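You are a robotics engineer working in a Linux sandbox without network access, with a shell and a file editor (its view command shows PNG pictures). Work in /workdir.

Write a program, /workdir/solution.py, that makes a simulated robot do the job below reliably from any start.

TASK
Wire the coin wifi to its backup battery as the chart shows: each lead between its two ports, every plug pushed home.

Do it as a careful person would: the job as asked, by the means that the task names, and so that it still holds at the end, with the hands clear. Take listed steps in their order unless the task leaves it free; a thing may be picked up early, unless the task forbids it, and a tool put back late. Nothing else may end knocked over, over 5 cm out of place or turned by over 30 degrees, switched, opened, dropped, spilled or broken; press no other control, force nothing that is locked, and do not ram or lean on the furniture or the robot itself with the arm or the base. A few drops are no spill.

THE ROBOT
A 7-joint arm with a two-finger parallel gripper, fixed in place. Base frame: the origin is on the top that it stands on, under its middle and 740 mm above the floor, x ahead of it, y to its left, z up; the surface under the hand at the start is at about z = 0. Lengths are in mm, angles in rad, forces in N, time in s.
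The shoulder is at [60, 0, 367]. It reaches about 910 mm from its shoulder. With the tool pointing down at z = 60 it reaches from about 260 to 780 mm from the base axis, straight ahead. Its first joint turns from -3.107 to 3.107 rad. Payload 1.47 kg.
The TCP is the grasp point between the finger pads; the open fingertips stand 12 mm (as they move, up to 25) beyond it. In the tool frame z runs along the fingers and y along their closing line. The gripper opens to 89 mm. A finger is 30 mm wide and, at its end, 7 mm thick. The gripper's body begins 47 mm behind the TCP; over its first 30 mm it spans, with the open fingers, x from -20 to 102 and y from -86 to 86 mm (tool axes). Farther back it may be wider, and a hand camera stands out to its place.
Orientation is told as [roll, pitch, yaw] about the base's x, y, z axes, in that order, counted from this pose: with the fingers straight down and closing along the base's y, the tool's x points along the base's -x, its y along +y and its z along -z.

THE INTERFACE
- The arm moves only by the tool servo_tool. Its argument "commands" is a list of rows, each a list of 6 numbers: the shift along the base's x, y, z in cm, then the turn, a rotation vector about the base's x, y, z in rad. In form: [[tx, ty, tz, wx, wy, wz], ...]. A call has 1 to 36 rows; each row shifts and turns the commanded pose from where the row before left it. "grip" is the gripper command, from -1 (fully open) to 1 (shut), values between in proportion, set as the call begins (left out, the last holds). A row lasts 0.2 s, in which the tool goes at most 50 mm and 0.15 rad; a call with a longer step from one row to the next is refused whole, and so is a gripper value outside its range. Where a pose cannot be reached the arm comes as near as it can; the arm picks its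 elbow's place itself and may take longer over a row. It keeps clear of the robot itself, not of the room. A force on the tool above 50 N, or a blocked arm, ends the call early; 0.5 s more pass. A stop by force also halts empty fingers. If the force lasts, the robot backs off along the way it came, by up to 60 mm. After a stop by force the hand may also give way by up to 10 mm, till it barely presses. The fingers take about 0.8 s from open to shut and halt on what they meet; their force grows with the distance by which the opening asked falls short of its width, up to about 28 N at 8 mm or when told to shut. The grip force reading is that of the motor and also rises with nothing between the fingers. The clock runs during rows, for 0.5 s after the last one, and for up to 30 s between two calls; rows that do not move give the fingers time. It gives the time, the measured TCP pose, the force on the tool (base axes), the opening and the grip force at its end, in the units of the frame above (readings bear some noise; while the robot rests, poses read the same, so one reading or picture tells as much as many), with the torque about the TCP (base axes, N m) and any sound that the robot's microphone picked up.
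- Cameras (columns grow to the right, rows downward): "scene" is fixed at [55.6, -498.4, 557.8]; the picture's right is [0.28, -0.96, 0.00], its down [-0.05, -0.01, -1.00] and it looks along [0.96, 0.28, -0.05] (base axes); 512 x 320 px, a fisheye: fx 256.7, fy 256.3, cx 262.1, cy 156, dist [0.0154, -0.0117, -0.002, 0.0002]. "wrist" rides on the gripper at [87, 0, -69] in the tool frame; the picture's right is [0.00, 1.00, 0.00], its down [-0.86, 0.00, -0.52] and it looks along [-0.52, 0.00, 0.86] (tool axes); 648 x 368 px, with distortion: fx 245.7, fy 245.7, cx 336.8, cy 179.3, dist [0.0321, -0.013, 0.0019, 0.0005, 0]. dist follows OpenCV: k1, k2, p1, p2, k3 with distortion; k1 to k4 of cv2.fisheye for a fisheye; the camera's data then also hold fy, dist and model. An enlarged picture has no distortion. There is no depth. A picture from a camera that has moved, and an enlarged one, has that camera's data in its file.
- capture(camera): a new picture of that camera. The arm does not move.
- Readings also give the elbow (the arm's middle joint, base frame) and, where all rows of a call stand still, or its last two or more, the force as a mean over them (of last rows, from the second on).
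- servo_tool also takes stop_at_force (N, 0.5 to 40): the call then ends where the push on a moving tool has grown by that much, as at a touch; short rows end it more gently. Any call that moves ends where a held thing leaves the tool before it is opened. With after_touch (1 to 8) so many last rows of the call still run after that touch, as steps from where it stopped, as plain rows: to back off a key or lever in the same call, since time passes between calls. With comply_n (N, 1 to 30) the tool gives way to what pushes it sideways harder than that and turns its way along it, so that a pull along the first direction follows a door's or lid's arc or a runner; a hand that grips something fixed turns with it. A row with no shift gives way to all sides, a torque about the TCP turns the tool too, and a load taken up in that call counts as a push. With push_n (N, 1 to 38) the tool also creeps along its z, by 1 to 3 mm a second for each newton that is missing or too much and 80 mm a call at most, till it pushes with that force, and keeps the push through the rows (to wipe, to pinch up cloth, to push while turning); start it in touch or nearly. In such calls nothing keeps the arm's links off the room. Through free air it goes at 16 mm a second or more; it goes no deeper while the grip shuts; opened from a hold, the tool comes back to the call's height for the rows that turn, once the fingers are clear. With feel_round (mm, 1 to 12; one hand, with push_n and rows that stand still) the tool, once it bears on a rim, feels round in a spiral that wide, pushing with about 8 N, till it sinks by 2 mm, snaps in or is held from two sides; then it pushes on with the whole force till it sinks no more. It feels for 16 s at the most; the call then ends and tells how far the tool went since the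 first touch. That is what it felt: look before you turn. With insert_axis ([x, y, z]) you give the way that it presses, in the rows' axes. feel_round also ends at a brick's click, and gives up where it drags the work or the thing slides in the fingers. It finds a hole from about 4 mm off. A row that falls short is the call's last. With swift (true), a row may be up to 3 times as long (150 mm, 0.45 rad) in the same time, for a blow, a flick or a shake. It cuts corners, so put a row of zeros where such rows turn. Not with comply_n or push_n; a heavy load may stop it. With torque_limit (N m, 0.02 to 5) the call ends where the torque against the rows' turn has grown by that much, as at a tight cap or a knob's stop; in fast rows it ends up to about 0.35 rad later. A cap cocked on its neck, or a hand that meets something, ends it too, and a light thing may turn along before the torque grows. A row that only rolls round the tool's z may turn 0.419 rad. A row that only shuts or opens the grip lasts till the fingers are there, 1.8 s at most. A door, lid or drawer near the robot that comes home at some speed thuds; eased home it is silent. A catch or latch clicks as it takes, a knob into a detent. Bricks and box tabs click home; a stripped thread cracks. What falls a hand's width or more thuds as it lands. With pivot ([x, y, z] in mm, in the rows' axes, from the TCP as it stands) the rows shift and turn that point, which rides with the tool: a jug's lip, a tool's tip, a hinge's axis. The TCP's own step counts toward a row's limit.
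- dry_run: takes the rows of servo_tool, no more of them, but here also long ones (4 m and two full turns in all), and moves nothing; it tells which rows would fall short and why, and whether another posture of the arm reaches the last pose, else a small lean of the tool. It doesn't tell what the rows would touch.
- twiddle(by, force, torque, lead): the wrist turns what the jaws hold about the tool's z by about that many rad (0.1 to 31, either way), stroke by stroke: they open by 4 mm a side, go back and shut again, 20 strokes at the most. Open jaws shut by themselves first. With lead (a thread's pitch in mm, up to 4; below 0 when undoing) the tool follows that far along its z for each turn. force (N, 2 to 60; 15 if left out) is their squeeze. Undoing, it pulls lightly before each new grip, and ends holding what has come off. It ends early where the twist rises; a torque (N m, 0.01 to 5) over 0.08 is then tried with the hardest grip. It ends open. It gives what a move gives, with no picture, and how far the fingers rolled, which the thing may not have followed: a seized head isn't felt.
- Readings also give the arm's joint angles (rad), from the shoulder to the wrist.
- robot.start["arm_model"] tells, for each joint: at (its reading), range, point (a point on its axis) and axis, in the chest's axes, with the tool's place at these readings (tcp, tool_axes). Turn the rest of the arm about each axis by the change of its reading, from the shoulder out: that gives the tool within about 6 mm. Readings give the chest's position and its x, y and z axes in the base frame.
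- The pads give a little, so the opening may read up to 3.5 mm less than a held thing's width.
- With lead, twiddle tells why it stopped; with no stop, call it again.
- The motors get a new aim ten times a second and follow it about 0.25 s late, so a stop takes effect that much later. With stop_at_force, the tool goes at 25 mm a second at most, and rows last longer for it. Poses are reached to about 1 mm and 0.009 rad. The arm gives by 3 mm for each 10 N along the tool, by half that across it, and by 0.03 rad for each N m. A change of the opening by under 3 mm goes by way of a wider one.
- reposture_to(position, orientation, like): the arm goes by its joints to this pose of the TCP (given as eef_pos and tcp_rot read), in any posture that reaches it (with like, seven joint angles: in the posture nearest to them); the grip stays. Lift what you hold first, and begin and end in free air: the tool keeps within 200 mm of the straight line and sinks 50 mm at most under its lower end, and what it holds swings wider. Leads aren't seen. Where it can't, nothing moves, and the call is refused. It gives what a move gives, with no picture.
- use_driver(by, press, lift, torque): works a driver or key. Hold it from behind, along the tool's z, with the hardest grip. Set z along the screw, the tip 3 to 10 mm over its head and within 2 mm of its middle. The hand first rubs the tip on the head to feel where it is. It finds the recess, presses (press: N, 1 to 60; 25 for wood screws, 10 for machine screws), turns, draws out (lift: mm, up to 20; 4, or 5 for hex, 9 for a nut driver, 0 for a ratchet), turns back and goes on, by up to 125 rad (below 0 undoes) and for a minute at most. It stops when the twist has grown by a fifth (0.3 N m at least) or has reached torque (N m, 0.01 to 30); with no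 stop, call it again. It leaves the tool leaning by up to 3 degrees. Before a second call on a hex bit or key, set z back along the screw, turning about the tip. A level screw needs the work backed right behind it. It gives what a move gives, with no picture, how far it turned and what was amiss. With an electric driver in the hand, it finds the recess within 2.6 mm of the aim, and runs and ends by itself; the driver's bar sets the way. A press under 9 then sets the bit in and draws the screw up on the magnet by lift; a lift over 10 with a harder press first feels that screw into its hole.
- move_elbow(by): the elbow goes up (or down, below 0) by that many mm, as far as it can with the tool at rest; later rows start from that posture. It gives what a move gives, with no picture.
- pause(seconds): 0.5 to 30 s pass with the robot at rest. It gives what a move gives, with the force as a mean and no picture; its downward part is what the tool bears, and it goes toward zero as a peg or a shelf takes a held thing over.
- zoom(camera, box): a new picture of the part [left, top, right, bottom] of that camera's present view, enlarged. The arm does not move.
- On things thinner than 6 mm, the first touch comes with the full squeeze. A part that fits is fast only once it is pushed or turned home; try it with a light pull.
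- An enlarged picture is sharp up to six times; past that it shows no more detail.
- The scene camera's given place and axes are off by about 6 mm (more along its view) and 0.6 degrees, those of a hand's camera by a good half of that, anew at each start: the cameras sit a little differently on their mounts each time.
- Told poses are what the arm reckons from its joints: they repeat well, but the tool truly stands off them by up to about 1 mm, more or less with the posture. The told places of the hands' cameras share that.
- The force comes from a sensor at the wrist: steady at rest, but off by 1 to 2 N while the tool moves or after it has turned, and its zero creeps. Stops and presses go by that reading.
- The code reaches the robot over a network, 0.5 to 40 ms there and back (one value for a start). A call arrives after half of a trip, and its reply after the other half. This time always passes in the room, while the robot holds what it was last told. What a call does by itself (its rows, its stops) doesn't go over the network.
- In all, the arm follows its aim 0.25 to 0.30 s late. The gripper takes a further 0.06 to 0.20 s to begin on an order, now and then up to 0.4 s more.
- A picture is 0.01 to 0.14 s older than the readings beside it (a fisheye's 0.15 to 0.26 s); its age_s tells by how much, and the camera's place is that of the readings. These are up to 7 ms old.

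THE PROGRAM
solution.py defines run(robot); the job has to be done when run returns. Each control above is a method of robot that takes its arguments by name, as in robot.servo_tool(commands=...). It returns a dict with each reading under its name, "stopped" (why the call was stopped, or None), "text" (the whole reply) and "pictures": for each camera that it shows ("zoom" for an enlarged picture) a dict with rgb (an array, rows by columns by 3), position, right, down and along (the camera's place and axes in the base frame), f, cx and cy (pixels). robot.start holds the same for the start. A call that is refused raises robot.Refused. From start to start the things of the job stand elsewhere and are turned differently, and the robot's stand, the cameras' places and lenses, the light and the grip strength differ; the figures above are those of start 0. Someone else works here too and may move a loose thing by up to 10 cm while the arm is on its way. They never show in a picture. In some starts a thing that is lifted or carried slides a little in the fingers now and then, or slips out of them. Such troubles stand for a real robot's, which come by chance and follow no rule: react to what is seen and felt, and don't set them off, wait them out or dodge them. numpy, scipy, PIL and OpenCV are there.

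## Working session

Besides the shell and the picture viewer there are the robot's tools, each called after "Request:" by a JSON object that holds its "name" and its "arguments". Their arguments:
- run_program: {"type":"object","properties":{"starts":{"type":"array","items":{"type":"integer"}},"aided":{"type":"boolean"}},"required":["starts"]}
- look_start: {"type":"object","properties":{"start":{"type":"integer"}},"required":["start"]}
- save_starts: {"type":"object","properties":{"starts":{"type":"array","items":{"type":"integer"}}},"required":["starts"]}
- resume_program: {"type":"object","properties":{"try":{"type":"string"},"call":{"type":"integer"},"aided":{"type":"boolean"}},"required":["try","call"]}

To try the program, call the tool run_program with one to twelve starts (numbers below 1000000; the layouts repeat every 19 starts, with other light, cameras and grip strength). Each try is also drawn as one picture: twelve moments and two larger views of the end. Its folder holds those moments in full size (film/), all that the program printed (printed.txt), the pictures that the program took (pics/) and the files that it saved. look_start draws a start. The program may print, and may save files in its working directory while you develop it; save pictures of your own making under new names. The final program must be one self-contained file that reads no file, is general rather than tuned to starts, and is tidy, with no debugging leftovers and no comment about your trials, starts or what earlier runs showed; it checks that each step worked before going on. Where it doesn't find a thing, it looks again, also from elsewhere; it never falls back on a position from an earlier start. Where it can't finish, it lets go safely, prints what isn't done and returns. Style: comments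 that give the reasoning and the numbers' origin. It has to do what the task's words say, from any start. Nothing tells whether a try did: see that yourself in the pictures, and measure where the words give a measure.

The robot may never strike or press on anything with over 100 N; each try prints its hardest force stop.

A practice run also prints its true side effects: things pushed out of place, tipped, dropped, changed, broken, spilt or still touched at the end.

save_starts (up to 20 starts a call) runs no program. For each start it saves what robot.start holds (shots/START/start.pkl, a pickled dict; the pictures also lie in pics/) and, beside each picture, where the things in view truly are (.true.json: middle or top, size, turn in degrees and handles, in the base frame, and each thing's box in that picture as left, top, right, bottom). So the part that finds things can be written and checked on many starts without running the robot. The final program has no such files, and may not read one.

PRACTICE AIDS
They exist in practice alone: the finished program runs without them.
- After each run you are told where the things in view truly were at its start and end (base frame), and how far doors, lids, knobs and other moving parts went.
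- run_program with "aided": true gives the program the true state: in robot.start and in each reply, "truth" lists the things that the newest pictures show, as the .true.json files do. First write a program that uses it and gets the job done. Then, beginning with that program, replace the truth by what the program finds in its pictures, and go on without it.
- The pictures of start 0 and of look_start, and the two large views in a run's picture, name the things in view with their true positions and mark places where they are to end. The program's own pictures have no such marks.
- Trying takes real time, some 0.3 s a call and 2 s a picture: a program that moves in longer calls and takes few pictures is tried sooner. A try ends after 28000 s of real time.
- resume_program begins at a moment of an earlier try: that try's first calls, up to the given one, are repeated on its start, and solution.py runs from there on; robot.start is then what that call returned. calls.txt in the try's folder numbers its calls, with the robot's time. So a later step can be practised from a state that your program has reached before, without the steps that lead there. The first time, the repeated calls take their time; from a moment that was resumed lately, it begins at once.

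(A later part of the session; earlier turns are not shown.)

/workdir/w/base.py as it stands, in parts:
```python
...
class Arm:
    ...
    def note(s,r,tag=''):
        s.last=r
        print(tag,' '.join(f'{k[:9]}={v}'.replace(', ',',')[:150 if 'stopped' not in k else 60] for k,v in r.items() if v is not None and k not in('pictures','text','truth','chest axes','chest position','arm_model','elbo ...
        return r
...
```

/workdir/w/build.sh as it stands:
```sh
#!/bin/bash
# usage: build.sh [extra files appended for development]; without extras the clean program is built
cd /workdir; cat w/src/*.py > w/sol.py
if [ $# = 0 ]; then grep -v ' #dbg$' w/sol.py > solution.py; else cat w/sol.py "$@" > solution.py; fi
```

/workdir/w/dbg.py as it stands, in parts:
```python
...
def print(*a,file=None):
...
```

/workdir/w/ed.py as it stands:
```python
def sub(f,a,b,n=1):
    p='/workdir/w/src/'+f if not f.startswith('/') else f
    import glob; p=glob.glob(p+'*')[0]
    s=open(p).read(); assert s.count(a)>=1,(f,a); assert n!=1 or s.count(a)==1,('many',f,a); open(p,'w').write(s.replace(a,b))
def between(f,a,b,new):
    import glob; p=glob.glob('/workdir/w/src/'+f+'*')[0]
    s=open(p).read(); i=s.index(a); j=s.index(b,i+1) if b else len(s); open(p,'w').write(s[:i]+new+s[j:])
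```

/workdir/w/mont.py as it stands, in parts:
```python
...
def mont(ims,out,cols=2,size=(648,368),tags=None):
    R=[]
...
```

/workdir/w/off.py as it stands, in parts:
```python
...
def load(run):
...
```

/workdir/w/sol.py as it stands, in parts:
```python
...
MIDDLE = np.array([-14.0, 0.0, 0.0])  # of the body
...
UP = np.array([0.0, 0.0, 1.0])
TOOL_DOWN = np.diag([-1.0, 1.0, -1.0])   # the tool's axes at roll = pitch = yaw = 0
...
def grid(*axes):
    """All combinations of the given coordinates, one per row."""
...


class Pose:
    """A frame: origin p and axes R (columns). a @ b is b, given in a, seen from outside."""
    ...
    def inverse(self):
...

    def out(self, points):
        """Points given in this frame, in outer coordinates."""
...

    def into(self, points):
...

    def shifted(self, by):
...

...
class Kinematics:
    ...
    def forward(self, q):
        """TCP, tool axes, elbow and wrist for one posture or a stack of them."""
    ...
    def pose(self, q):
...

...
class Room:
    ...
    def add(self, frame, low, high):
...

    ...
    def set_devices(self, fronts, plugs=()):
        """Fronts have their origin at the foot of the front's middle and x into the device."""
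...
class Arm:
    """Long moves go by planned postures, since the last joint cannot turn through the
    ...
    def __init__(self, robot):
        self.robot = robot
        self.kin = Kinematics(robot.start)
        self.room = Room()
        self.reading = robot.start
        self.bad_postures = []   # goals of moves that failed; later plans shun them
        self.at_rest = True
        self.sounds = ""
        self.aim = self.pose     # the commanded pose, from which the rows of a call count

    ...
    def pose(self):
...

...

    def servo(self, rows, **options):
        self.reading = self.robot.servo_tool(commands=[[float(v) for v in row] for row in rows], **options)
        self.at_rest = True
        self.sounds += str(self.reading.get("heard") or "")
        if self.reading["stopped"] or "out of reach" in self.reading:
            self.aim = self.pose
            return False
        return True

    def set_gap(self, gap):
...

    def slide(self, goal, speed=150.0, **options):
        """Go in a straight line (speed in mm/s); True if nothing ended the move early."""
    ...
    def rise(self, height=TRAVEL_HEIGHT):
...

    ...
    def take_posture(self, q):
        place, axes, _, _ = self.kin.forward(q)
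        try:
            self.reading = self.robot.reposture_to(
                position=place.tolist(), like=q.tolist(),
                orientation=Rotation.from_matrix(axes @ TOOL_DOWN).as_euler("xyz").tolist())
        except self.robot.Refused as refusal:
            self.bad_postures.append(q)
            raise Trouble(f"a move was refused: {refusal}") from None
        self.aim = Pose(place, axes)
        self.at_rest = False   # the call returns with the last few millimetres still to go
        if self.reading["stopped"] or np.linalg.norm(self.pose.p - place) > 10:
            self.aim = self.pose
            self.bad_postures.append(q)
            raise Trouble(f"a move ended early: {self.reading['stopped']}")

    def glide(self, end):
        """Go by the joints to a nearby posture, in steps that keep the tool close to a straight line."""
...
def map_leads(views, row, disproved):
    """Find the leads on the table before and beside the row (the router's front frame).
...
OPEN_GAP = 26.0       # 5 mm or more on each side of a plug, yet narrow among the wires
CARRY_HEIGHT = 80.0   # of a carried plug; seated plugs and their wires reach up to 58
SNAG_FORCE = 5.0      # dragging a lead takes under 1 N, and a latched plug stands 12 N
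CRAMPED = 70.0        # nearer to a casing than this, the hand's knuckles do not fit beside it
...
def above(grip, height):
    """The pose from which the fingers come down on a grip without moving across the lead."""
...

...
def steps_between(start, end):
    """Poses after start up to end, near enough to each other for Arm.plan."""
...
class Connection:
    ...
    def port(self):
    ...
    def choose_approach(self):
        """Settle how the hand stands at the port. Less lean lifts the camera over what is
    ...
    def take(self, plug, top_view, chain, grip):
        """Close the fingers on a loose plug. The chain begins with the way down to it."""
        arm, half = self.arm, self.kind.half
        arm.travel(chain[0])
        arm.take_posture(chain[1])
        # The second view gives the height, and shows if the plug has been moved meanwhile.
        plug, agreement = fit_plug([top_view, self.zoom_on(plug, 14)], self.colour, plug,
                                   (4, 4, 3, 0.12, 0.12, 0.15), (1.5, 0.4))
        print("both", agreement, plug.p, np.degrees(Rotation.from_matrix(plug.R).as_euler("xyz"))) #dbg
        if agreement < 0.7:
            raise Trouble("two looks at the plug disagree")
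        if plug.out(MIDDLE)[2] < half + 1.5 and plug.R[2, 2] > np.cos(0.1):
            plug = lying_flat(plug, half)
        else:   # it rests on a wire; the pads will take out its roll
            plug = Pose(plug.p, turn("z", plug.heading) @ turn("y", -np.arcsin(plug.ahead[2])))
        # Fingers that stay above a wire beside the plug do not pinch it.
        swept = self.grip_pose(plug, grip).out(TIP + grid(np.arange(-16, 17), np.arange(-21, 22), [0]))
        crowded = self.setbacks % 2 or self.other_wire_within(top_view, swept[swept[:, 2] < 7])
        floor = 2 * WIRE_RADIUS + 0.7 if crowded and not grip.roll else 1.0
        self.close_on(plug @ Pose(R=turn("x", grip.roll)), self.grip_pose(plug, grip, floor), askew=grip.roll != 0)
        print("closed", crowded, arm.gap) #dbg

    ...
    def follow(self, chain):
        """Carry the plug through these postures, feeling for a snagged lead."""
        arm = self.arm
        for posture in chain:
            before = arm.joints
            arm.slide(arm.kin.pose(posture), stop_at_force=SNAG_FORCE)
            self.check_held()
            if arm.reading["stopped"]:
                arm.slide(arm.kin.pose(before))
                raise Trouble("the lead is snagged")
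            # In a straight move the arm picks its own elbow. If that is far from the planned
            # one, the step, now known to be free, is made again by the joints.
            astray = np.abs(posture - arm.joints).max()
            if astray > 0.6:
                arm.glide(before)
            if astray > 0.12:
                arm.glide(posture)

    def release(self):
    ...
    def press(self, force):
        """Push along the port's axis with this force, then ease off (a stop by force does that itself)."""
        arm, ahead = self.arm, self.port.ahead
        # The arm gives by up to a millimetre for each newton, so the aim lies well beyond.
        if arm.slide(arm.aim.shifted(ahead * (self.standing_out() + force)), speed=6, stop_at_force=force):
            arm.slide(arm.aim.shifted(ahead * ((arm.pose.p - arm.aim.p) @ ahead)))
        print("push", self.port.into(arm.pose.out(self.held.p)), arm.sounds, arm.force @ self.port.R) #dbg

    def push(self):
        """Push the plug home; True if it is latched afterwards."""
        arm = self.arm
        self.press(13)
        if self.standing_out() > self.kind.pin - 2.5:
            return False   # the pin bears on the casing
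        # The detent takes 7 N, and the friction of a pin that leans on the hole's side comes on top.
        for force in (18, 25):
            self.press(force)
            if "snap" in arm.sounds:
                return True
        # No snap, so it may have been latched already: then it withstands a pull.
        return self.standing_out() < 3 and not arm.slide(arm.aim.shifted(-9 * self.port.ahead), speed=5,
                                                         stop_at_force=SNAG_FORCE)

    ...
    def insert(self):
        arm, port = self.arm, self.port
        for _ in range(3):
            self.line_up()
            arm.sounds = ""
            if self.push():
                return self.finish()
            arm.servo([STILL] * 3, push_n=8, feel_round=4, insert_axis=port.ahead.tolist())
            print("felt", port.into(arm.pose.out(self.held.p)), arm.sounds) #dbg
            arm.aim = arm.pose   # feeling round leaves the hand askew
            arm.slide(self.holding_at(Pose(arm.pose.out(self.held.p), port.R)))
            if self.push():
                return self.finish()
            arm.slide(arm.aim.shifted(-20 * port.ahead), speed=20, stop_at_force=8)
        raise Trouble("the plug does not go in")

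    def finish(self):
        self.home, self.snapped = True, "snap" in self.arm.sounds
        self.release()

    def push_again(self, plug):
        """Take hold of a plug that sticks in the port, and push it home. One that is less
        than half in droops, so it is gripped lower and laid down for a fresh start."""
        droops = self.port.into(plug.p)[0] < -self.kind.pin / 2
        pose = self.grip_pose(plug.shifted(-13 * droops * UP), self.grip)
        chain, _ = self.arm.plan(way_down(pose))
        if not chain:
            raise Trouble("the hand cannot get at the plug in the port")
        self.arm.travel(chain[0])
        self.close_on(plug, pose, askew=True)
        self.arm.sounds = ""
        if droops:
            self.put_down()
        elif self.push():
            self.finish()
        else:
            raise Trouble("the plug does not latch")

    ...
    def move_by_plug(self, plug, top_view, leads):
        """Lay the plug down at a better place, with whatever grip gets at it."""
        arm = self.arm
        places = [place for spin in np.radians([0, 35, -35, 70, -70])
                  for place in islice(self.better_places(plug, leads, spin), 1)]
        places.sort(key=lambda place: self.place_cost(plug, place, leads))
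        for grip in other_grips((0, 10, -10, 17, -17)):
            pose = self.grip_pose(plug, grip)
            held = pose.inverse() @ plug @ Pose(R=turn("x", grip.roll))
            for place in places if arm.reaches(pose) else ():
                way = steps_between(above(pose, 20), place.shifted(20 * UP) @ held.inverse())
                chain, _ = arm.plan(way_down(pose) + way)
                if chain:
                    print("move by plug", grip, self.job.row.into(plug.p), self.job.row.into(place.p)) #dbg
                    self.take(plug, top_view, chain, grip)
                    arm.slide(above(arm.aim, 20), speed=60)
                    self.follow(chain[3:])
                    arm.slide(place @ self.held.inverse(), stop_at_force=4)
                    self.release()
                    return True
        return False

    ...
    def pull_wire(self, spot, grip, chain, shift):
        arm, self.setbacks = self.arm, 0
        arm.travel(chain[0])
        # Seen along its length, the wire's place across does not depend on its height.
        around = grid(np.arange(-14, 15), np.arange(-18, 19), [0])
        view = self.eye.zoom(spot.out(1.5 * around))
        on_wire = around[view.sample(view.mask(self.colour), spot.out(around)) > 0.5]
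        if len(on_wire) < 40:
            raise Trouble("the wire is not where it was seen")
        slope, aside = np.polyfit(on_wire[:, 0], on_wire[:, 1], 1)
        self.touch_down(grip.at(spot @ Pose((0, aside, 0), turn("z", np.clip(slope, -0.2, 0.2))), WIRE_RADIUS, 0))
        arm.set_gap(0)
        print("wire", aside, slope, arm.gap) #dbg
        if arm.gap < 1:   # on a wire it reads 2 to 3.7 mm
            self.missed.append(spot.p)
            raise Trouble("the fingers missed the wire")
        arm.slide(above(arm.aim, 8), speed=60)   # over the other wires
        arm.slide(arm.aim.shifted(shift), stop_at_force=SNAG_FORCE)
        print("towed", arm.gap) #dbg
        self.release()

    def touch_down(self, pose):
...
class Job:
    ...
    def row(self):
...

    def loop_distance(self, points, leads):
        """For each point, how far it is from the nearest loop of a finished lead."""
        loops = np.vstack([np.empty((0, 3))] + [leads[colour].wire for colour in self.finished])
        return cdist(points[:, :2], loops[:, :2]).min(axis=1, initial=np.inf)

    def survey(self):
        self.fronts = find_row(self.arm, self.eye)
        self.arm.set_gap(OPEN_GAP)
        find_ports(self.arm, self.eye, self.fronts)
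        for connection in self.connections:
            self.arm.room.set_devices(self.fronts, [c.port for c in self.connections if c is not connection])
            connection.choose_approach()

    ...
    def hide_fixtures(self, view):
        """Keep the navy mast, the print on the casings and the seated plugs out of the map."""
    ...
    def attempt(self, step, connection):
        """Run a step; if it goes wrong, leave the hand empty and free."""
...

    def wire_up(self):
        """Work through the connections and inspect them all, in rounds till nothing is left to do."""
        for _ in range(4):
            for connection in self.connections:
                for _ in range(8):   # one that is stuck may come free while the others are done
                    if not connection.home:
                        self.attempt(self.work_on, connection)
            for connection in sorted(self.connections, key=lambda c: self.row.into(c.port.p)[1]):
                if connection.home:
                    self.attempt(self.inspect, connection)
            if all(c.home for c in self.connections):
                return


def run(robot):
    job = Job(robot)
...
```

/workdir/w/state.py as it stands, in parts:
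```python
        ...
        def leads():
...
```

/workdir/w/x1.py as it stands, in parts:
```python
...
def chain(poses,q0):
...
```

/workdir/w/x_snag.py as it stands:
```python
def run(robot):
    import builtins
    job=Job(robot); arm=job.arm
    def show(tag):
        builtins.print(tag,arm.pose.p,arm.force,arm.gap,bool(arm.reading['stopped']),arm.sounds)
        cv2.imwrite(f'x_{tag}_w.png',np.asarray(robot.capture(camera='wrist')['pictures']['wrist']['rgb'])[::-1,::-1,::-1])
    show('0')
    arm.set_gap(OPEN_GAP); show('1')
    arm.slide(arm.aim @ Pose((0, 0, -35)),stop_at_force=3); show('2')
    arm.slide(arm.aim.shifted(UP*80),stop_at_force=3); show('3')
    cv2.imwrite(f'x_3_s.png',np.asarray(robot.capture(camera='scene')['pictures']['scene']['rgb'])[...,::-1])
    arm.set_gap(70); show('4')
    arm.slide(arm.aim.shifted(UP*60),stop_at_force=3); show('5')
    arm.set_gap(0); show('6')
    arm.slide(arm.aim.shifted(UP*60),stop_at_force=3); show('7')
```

Request:
{"name": "resume_program", "arguments": {"try": "038_start9507", "call": 528, "aided": true}}

```text
start 9507: the program crashed; ended at 846 s after 0 calls; force stops 0; side effects: net red lead is still touched; picture: runs/040_start9507/film.png
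truly, at the start (base frame, mm): red lead middle [154.0, -451.0, 4.0]; red plug middle [167.0, -249.0, 7.0], turned -2.0 degrees; red plug middle [142.0, -652.0, 7.0], turned -2.0 degrees; yellow lead middle [155.0, -577.0, 4.0]; yellow plug middle [194.0, -399.0, 8.0], turned -28.0 degrees; yellow plug middle [145.0, -764.0, 8.0], turned -11.0 degrees; blue lead middle [205.0, -370.0, 2.0]; blue plug middle [166.0, -51.0, 7.0], turned 7.0 degrees; blue plug middle [245.0, -690.0, 7.0], turned 7.0 degrees; wiring chart middle [557.0, -384.0, 175.0], turned -81.0 degrees
truly, at the end (base frame, mm): red lead middle [172.0, -423.0, 28.0]; red plug middle [276.0, -395.0, 50.0], turned -91.0 degrees; red plug middle [70.0, -572.0, 7.0], turned -43.0 degrees; yellow lead middle [167.0, -547.0, 16.0]; yellow plug middle [252.0, -473.0, 8.0], turned -90.0 degrees; yellow plug middle [275.0, -637.0, 49.0], turned 90.0 degrees; blue lead middle [182.0, -372.0, 10.0]; blue plug middle [275.0, -170.0, 51.0], turned -90.0 degrees; blue plug middle [51.0, -619.0, 7.0], turned -34.0 degrees; wiring chart middle [557.0, -384.0, 175.0], turned -81.0 degrees
Traceback (most recent call last):
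  File "solution.py", line 1919, in run
    job=Job(robot); arm=job.arm
  File "solution.py", line 1751, in __init__
    self.eye = Eye(self.arm)
               ~~~^^^^^^^^^^
  File "solution.py", line 632, in __init__
    self.first = View(self, arm.robot.start["pictures"]["wrist"], arm.pose, arm.gap)
                            ~~~~~~~~~~~~~~~~~~~~~~~~~~~^^^^^^^^^
KeyError: 'wrist'
```

```bash
cd /workdir/w && python3 - <<'E'
import pickle
s=pickle.load(open('/workdir/shots/7/start.pkl','rb'))
t=open('x_snag.py').read().replace("job=Job(robot); arm=job.arm",f"robot.start.setdefault('arm_model',{s['arm_model']!r}); arm=Arm(robot)")
open('x_snag.py','w').write(t)
E
./build.sh w/x_snag.py
```

```text
(no output)
```

Request:
{"name": "resume_program", "arguments": {"try": "038_start9507", "call": 103, "aided": true}}

```text
start 9507: the program ran to its end; ended at 178 s after 16 calls; force stops 0; side effects: net red lead is still touched; picture: runs/041_start9507/film.png
truly, at the start (base frame, mm): red lead middle [154.0, -451.0, 4.0]; red plug middle [167.0, -249.0, 7.0], turned -2.0 degrees; red plug middle [142.0, -652.0, 7.0], turned -2.0 degrees; yellow lead middle [155.0, -577.0, 4.0]; yellow plug middle [194.0, -399.0, 8.0], turned -28.0 degrees; yellow plug middle [145.0, -764.0, 8.0], turned -11.0 degrees; blue lead middle [205.0, -370.0, 2.0]; blue plug middle [166.0, -51.0, 7.0], turned 7.0 degrees; blue plug middle [245.0, -690.0, 7.0], turned 7.0 degrees; wiring chart middle [557.0, -384.0, 175.0], turned -81.0 degrees
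truly, at the end (base frame, mm): red lead middle [169.0, -296.0, 54.0]; red plug middle [225.0, -211.0, 18.0], turned -82.0 degrees; red plug middle [114.0, -459.0, 7.0], turned -24.0 degrees; yellow lead middle [144.0, -462.0, 4.0]; yellow plug middle [226.0, -300.0, 8.0], turned -45.0 degrees; yellow plug middle [134.0, -651.0, 8.0], turned 6.0 degrees; blue lead middle [211.0, -284.0, 3.0]; blue plug middle [166.0, -51.0, 7.0], turned 7.0 degrees; blue plug middle [142.0, -489.0, 10.0], turned 22.0 degrees; wiring chart middle [557.0, -384.0, 175.0], turned -81.0 degrees
0 [ 178.1 -216.2   38.1] [ 1.7 -2.4  0.7] 2.4 True 
1 [ 177.  -215.9   37. ] [ 0.85 -0.94  0.48] 25.5 False 
2 [ 174.5 -227.6   70.3] [ 0.1  0.1 -0.2] 25.5 False 
3 [ 174.8 -228.3  100.4] [ 0.8 -1.4 -1.2] 25.5 True 
4 [ 173.9 -227.2  100.3] [ 0.09 -0.64 -0.57] 69.6 False 
5 [ 174.3 -227.8  115.1] [ 0.4 -1.4 -1.5] 69.6 True 
6 [ 177.7 -231.2  114.7] [ 6.4  -5.31 -3.51] 2.7 False 
7 [ 178.6 -232.2  117.7] [ 0.1 -0.2  0. ] 2.4 True pop
```

Request:
{"name": "resume_program", "arguments": {"try": "038_start9507", "call": 528, "aided": true}}

```text
start 9507: the program ran to its end; ended at 859 s after 16 calls; force stops 0; side effects: none; picture: runs/042_start9507/film.png
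truly, at the start (base frame, mm): red lead middle [154.0, -451.0, 4.0]; red plug middle [167.0, -249.0, 7.0], turned -2.0 degrees; red plug middle [142.0, -652.0, 7.0], turned -2.0 degrees; yellow lead middle [155.0, -577.0, 4.0]; yellow plug middle [194.0, -399.0, 8.0], turned -28.0 degrees; yellow plug middle [145.0, -764.0, 8.0], turned -11.0 degrees; blue lead middle [205.0, -370.0, 2.0]; blue plug middle [166.0, -51.0, 7.0], turned 7.0 degrees; blue plug middle [245.0, -690.0, 7.0], turned 7.0 degrees; wiring chart middle [557.0, -384.0, 175.0], turned -81.0 degrees
truly, at the end (base frame, mm): red lead middle [178.0, -384.0, 29.0]; red plug middle [274.0, -394.0, 51.0], turned -92.0 degrees; red plug middle [127.0, -535.0, 7.0], turned -12.0 degrees; yellow lead middle [179.0, -530.0, 16.0]; yellow plug middle [264.0, -435.0, 10.0], turned -84.0 degrees; yellow plug middle [275.0, -637.0, 49.0], turned 89.0 degrees; blue lead middle [183.0, -374.0, 10.0]; blue plug middle [275.0, -170.0, 51.0], turned -90.0 degrees; blue plug middle [52.0, -619.0, 7.0], turned -36.0 degrees; wiring chart middle [557.0, -384.0, 175.0], turned -81.0 degrees
0 [ 216.5 -347.4   40.1] [ 0.  -0.9  0. ] 0.0 False 
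1 [ 216.4 -346.4   40.1] [-0.16  0.05 -0.1 ] 25.2 False 
2 [ 197.3 -358.    66.6] [ 0.7 -1.1 -1.6] 25.5 False 
3 [ 197.3 -358.8   92.4] [ 0.4 -0.8 -1.4] 25.2 True 
4 [ 196.8 -357.9   92.4] [ 0.31 -0.42 -1.21] 69.3 False 
5 [ 197.7 -357.4   98.6] [ 0.1 -0.1 -2. ] 69.3 True 
6 [ 197.1 -358.3   98.9] [ 0.06  0.   -0.06] 0.0 False 
7 [ 196.6 -357.8  159.1] [-0.3 -0.3  0. ] 0.0 False
```

```bash
cd /workdir/w && python3 - <<'E'
from off import *
ims=[];tags=[]
for r in ('041','042'):
    for t in ('0','1','2','3','5','6'):
        ims.append(cv2.imread(f'/workdir/runs/{r}_start9507/x_{t}_w.png')[:250,90:530,::-1]); tags.append(r+' '+t)
mont(ims,'/workdir/w/m.jpg',3,(466,265),tags)
E
```

```text
(no output)
```

View /workdir/w/m.jpg

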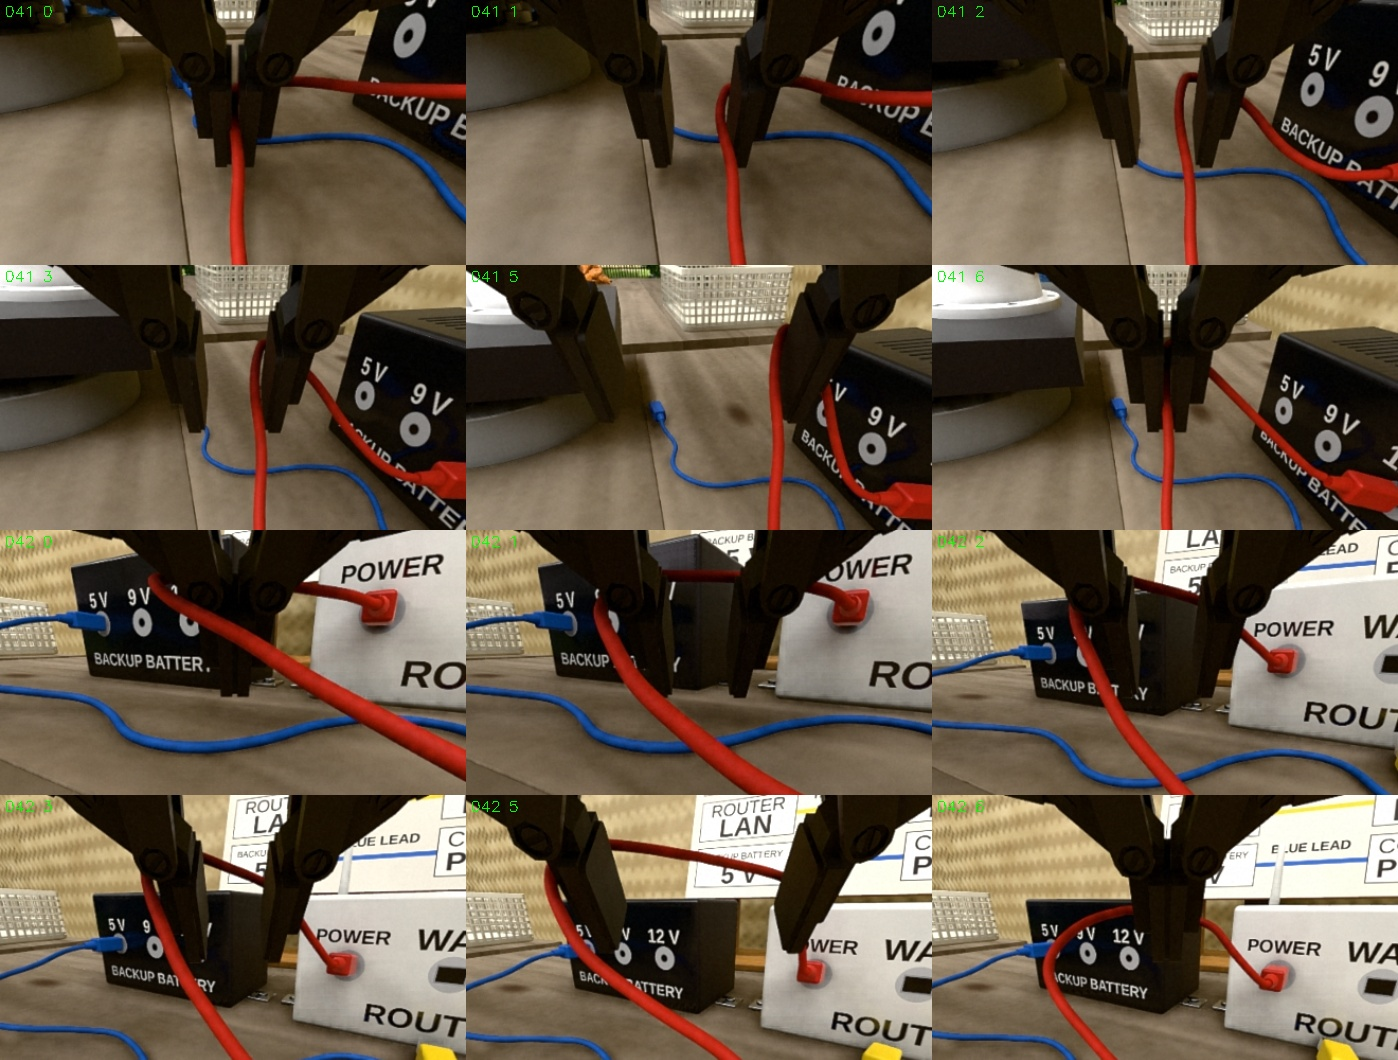

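```bash
cd /workdir/w && python3 - <<'E'
t=open('x_snag.py').read()
t=t[:t.index("    show('0')")]+'''    start=np.array([176.8,-342.1,37.7]) if arm.pose.p[1]>-300 else np.array([216.7,-467.0,37.5])
    back=start-arm.aim.p
    arm.set_gap(OPEN_GAP)
    arm.slide(arm.aim @ Pose((0, 0, -35))); low=arm.aim
    arm.slide(arm.aim.shifted(UP*70),stop_at_force=3); show('3')
    arm.slide(low.shifted(back),stop_at_force=5); show('4')
    arm.slide(arm.aim.shifted(UP*100),stop_at_force=3); show('5')
'''
open('x_snag.py','w').write(t)
E
./build.sh w/x_snag.py
```

```text
(no output)
```

Request:
{"name": "resume_program", "arguments": {"try": "038_start9507", "call": 103, "aided": true}}

```text
start 9507: the program ran to its end; ended at 181 s after 8 calls; force stops 0; side effects: none; picture: runs/043_start9507/film.png
truly, at the start (base frame, mm): red lead middle [154.0, -451.0, 4.0]; red plug middle [167.0, -249.0, 7.0], turned -2.0 degrees; red plug middle [142.0, -652.0, 7.0], turned -2.0 degrees; yellow lead middle [155.0, -577.0, 4.0]; yellow plug middle [194.0, -399.0, 8.0], turned -28.0 degrees; yellow plug middle [145.0, -764.0, 8.0], turned -11.0 degrees; blue lead middle [205.0, -370.0, 2.0]; blue plug middle [166.0, -51.0, 7.0], turned 7.0 degrees; blue plug middle [245.0, -690.0, 7.0], turned 7.0 degrees; wiring chart middle [557.0, -384.0, 175.0], turned -81.0 degrees
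truly, at the end (base frame, mm): red lead middle [175.0, -303.0, 27.0]; red plug middle [274.0, -269.0, 51.0], turned -94.0 degrees; red plug middle [114.0, -471.0, 7.0], turned -22.0 degrees; yellow lead middle [144.0, -470.0, 4.0]; yellow plug middle [224.0, -306.0, 8.0], turned -43.0 degrees; yellow plug middle [134.0, -660.0, 8.0], turned 6.0 degrees; blue lead middle [210.0, -287.0, 3.0]; blue plug middle [166.0, -51.0, 7.0], turned 6.0 degrees; blue plug middle [140.0, -495.0, 10.0], turned 24.0 degrees; wiring chart middle [557.0, -384.0, 175.0], turned -81.0 degrees
3 [ 174.6 -227.6   98.7] [ 1.  -1.5 -1.1] 25.5 True 
4 [ 173.7 -353.    70.9] [-0.2  0.1 -0.1] 25.5 False 
5 [ 173.3 -353.3  171.2] [0.1 0.1 0. ] 25.5 False
```

Request:
{"name": "resume_program", "arguments": {"try": "038_start9507", "call": 528, "aided": true}}

```text
start 9507: the program ran to its end; ended at 861 s after 8 calls; force stops 0; side effects: none; picture: runs/044_start9507/film.png
truly, at the start (base frame, mm): red lead middle [154.0, -451.0, 4.0]; red plug middle [167.0, -249.0, 7.0], turned -2.0 degrees; red plug middle [142.0, -652.0, 7.0], turned -2.0 degrees; yellow lead middle [155.0, -577.0, 4.0]; yellow plug middle [194.0, -399.0, 8.0], turned -28.0 degrees; yellow plug middle [145.0, -764.0, 8.0], turned -11.0 degrees; blue lead middle [205.0, -370.0, 2.0]; blue plug middle [166.0, -51.0, 7.0], turned 7.0 degrees; blue plug middle [245.0, -690.0, 7.0], turned 7.0 degrees; wiring chart middle [557.0, -384.0, 175.0], turned -81.0 degrees
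truly, at the end (base frame, mm): red lead middle [171.0, -411.0, 35.0]; red plug middle [274.0, -396.0, 51.0], turned -88.0 degrees; red plug middle [89.0, -552.0, 8.0], turned -37.0 degrees; yellow lead middle [172.0, -534.0, 16.0]; yellow plug middle [255.0, -448.0, 8.0], turned -89.0 degrees; yellow plug middle [275.0, -637.0, 49.0], turned 90.0 degrees; blue lead middle [182.0, -373.0, 10.0]; blue plug middle [275.0, -170.0, 51.0], turned -90.0 degrees; blue plug middle [51.0, -619.0, 7.0], turned -35.0 degrees; wiring chart middle [557.0, -384.0, 175.0], turned -81.0 degrees
3 [ 197.6 -357.9   93.4] [ 1.1 -1.3 -2.4] 25.2 True 
4 [ 196.8 -477.4   64.2] [0.3 0.  0.1] 26.1 False 
5 [ 196.9 -477.5  164.4] [ 0.2  0.1 -0.4] 26.1 False
```

```bash
cd /workdir/w && python3 - <<'E'
from off import *
ims=[];tags=[]
for r in ('043','044'):
    for t in ('3','4','5'):
        ims.append(cv2.imread(f'/workdir/runs/{r}_start9507/x_{t}_w.png')[...,::-1]); tags.append(r+' '+t)
mont(ims,'/workdir/w/m.jpg',3,(420,238),tags)
E
```

```text
(no output)
```

View /workdir/w/m.jpg

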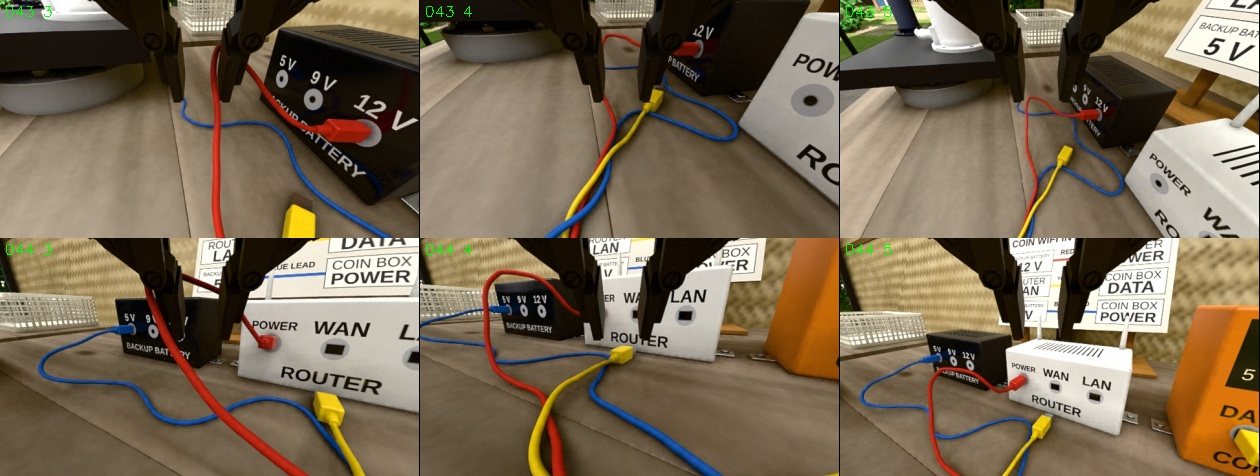

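```bash
cd /workdir/w && python3 - <<'E'
from ed import *
# sounds and pops
sub('c_arm','''        self.sounds = ""
        self.aim = self.pose ''','''        self.snap_heard = False  # a plug snaps as it goes home
        self.pop_heard = False   # and pops as it is pulled out
        self.aim = self.pose ''')
sub('c_arm','''    def servo(self, rows, **options):
        self.reading = self.robot.servo_tool(commands=[[float(v) for v in row] for row in rows], **options)
        self.at_rest = True
        self.sounds += str(self.reading.get("heard") or "")
''','''    def note(self, reading):
        self.reading = reading
        self.snap_heard |= "snap" in str(reading.get("heard"))
        self.pop_heard |= "pop" in str(reading.get("heard"))

    def servo(self, rows, **options):
        self.note(self.robot.servo_tool(commands=[[float(v) for v in row] for row in rows], **options))
        self.at_rest = True
''')
sub('c_arm','''            self.reading = self.robot.reposture_to(
                position=place.tolist(), like=q.tolist(),
                orientation=Rotation.from_matrix(axes @ TOOL_DOWN).as_euler("xyz").tolist())
''','''            self.note(self.robot.reposture_to(
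                position=place.tolist(), like=q.tolist(),
                orientation=Rotation.from_matrix(axes @ TOOL_DOWN).as_euler("xyz").tolist()))
''')
sub('i_job','arm.sounds, arm.force','arm.snap_heard*"snap", arm.force')
sub('i_job','''if "snap" in arm.sounds:''','''if arm.snap_heard:''')
sub('i_job','''            arm.sounds = ""
            if self.push():''','''            arm.snap_heard = False
            if self.push():''')
sub('i_job','''self.held.p)), arm.sounds) #dbg''','''self.held.p)), arm.snap_heard*"snap") #dbg''')
sub('i_job','''True, "snap" in self.arm.sounds''','''True, self.arm.snap_heard''')
sub('i_job','''        self.arm.sounds = ""
''','''        self.arm.snap_heard = False
''')
between('i_job','    def wire_up(self):','\n\ndef run','''    def wire_up(self):
        """Work through the connections and inspect them all, in rounds till nothing is left to do.
        The pop of a plug that is pulled out brings the inspection forward."""
        for _ in range(6):
            for connection in self.connections:
                for _ in range(8):   # one that is stuck may come free while the others are done
                    if not connection.home and not self.arm.pop_heard:
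                        self.attempt(self.work_on, connection)
            self.arm.pop_heard = False
            for connection in sorted(self.connections, key=lambda c: self.row.into(c.port.p)[1]):
                if connection.home:
                    self.attempt(self.inspect, connection)
            if all(c.home for c in self.connections) and not self.arm.pop_heard:
                return
''')
# lifting before joint moves
sub('i_job','''        """Carry the plug through these postures, feeling for a snagged lead."""
        arm = self.arm
''','''        """Lift the plug and carry it through these postures, feeling for a snagged lead."""
        arm = self.arm
        arm.slide(above(arm.aim, LIFT), speed=60)
''')
sub('i_job','''                    arm.slide(above(arm.aim, 20), speed=60)
''','')
sub('i_job','''steps_between(above(pose, 20), place.shifted(20 * UP) @ held.inverse())''','''steps_between(above(pose, LIFT), place.shifted(LIFT * UP) @ held.inverse())''')
sub('i_job','''SNAG_FORCE = 5.0 ''','''LIFT = 20.0           # before any move by the joints, which may sag by 8 mm
SNAG_FORCE = 5.0 ''')
sub('i_job','''        arm.take_posture(chain[1])
''','''        arm.glide(chain[1])
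''')
# towing
sub('i_job','''        arm.slide(arm.aim.shifted(shift), stop_at_force=SNAG_FORCE)
        print("towed", arm.gap) #dbg
        self.release()
''','''        self.tow(shift)

    def tow(self, shift):
        """Draw the fingers over the table, let go and rise. A raised wire that they have run into
        hangs on a knuckle; it is felt on the way up, and drops off if the hand goes back."""
        arm = self.arm
        start = arm.aim.p
        arm.slide(arm.aim.shifted(shift), stop_at_force=SNAG_FORCE)
        back = start - arm.aim.p
        print("towed", arm.gap) #dbg
        self.release()
        low = arm.aim
        if not arm.slide(low.shifted(70 * UP), stop_at_force=3):
            print("move by backing out") #dbg
            arm.slide(low.shifted(back), stop_at_force=SNAG_FORCE)
''')
sub('i_job','''                    arm.slide(arm.aim.shifted(shift), stop_at_force=SNAG_FORCE)
                    self.release()
''','''                    self.tow(shift)
''')
between('i_job','    def loop_distance','    def survey','''    def loop_distance(self, points, leads):
        """For each point, how far it is from the nearest loop of a finished lead. The map misses the
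        arch of some 140 mm from a seated plug down to the table, so that is added."""
        arches = [c.port.out(grid(np.arange(-140, 0, 4), [0], [0])) for c in self.connections if c.home]
        loops = np.vstack([np.empty((0, 3)), *arches] + [leads[colour].wire for colour in self.finished])
        return cdist(points[:, :2], loops[:, :2]).min(axis=1, initial=np.inf)

''')
E
./build.sh w/dbg.py; grep -n "sounds" sol.py; cat state.py; cat > t_curl.py <<'E'
from off import *
import sol
arm,eye,V,fr=load('/workdir/runs/038_start9507')
job=Job(arm.robot); job.fronts=fr
for c,h in zip(job.connections,'101111'): c.home=h=='1'
ip=sol.identify_plug
def spy(v,c,m):
    r=ip(v,c,m); print(c,round(r[0],2),fr['router'].into(r[1].out(MIDDLE)),round(np.degrees(r[1].heading))); return r
sol.identify_plug=spy
for vs in (V[154:156],V[154:159]):
    for v in vs: job.hide_fixtures(v)
    map_leads(vs,fr['router'],[]); print()
E
python3 t_curl.py
```

```text
from t2 import *
import re
def nums(s): return [float(x) for x in re.findall(r'-?\d+\.\d*(?:e[-+]\d+)?',s)]
def states(run):
    """yields (job, connection, leads, plug, block text, views) for every attempt of a run"""
    d='/workdir/runs/'+run; arm,eye,V,fr=load(d)
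    j=job_for(int(run.split('start')[1].split('_')[0]),fr['router']); j.fronts=fr
    import builtins,sol; sol.print=lambda *a:None
    for c in j.connections:
        j.arm.room.set_devices(fr,[o.port for o in j.connections if o is not c]); c.choose_approach()
    del sol.print
    B=re.split(r'\n== ',open(d+'/moves.txt').read())
    for before,b in zip(B,B[1:]):
        idx=[int(i) for i in re.findall(r'VIEW (\d+) look_over_table',before)]
        c=next(c for c in j.connections if b.startswith(str(c))); j.update_room()
        h=re.search(r'hemmed .*',b); plug=None
        if h: x,y,z,a=nums(h[0]); plug=j.row@Pose((x,y,z),turn('z',np.radians(a)))
        def leads():
            for i in idx: j.hide_fixtures(V[i])
            return map_leads([V[i] for i in idx],j.row,[])
        yield j,c,leads,plug,b,[V[i] for i in idx]
        if 'snap' in b: c.home=True
if __name__=='__main__':
    for j,c,leads,plug,b,vs in states('013_start1908'):
        if 'neither' in b:
            L=leads(); print(plug.p,np.degrees(plug.heading)); mont([v.raw[::-1,::-1] for v in vs],'m.jpg',2,(648,368),[v.tag for v in vs])
            for p in islice(c.better_places(plug,L,by_wire=True),3): print(p.p)
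            course=trace_wire(L['blue'].wire,plug.out((-38,0,0))); print(len(course))
            for k in range(4,min(70,len(course)-3),6):
                spot = Pose(course[k] * [1, 1, 0] + WIRE_RADIUS * UP, turn("z", azimuth(course[k - 2] - course[k + 2])))
                print(k,course[k],round(cdist([spot.p],c.other_wires(L)).min()),[int(j.arm.reaches(g.at(spot,2,0))) for g in other_grips((0,))])
            break
red 0.11 [-58.   155.77   6.82] -135
red 0.13 [-51.1  166.33   2.75] 44

red 0.2 [-58.14 155.96   6.53] -136
red 0.01 [-50.58 167.45   2.27] 45
```

```bash
cd /workdir/w && cat > t_app.py <<'E'
from off import *
import sol
seen=set()
for d in sorted(glob.glob('/workdir/runs/03[568]_*')):
    s=int(d.split('start')[1])%19
    if s in seen or s not in (0,1,2,6,7,8,11,14): continue
    seen.add(s)
    arm,eye,V,fr=load(d); job=Job(arm.robot); res={}
    sol.print=lambda *a: res.setdefault(str(a[1]),[]).append((tuple(a[2].round().astype(int).tolist()),round(float(a[3]),1)))
    for dx,dy in ((0,0),(4,0),(-4,0),(0,4),(0,-4)):
        job.fronts={n:P.shifted((dx,dy,0)) for n,P in fr.items()}
        for c in job.connections:
            job.arm.room.set_devices(job.fronts,[o.port for o in job.connections if o is not c]); c.choose_approach()
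    for k,v in res.items():
        if max(x[1] for x in v)>8: print(s,k,v)
E
python3 t_app.py; python3 - <<'E'
import pickle,glob,numpy as np
C=np.array([pickle.load(open(f,'rb'))['chest position'] for f in glob.glob('/workdir/shots/*/start.pkl')]); print(len(C),C.min(0),C.max(0))
E
```

```text
1 red lead to battery 12 V [((25, 15), 14.6), ((25, 15), 14.9), ((25, 15), 14.4), ((25, 15), 14.8), ((25, 15), 14.5)]
1 blue lead to battery 5 V [((14, 30), 30.7), ((14, 30), 31.3), ((14, 30), 30.3), ((14, 30), 31.0), ((14, 30), 30.5)]
6 red lead to battery 12 V [((25, 15), 11.6), ((25, 0), 11.4), ((25, 0), 8.8), ((25, 0), 9.4), ((25, 0), 10.9)]
6 blue lead to battery 5 V [((14, 0), 22.3), ((14, 0), 21.8), ((14, 0), 22.8), ((14, 0), 22.4), ((14, 0), 22.1)]
7 blue lead to battery 5 V [((25, 15), 15.1), ((25, 0), 14.3), ((25, 15), 14.6), ((25, 0), 14.0), ((25, 15), 14.5)]
7 blue lead to coin box POWER [((25, 0), 7.0), ((25, 0), 7.0), ((25, 0), 6.9), ((25, 0), 6.6), ((25, -15), 12.5)]
8 blue lead to battery 5 V [((14, 0), 10.2), ((14, 0), 10.3), ((14, 0), 10.2), ((14, 0), 9.9), ((14, 0), 10.8)]
11 red lead to battery 12 V [((25, 0), 9.0), ((25, 0), 8.8), ((19, 0), 9.2), ((25, 0), 8.9), ((19, 0), 9.1)]
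11 blue lead to battery 5 V [((25, 0), 12.2), ((25, 0), 11.5), ((25, 0), 13.0), ((25, 0), 12.1), ((25, 0), 12.3)]
14 blue lead to battery 5 V [((25, 0), 9.9), ((25, 0), 8.9), ((25, 0), 10.1), ((25, 0), 9.8), ((25, 0), 10.0)]
14 blue lead to coin box POWER [((25, -15), 13.1), ((25, -15), 13.2), ((25, -15), 12.9), ((25, -15), 13.0), ((25, -15), 13.1)]
0 red lead to battery 12 V [((19, 0), 11.6), ((19, 0), 10.9), ((19, 0), 12.3), ((19, 0), 11.5), ((19, 0), 11.7)]
0 blue lead to battery 5 V [((14, 0), 15.8), ((14, 0), 15.3), ((14, 0), 16.2), ((14, 0), 15.4), ((14, 0), 16.2)]
2 blue lead to battery 5 V [((19, 0), 11.5), ((19, 0), 10.9), ((19, 0), 12.2), ((19, 0), 11.4), ((19, 0), 11.6)]
179 [-3.000e-01 -2.000e-01  3.667e+02] [3.000e-01 3.000e-01 3.673e+02]
```

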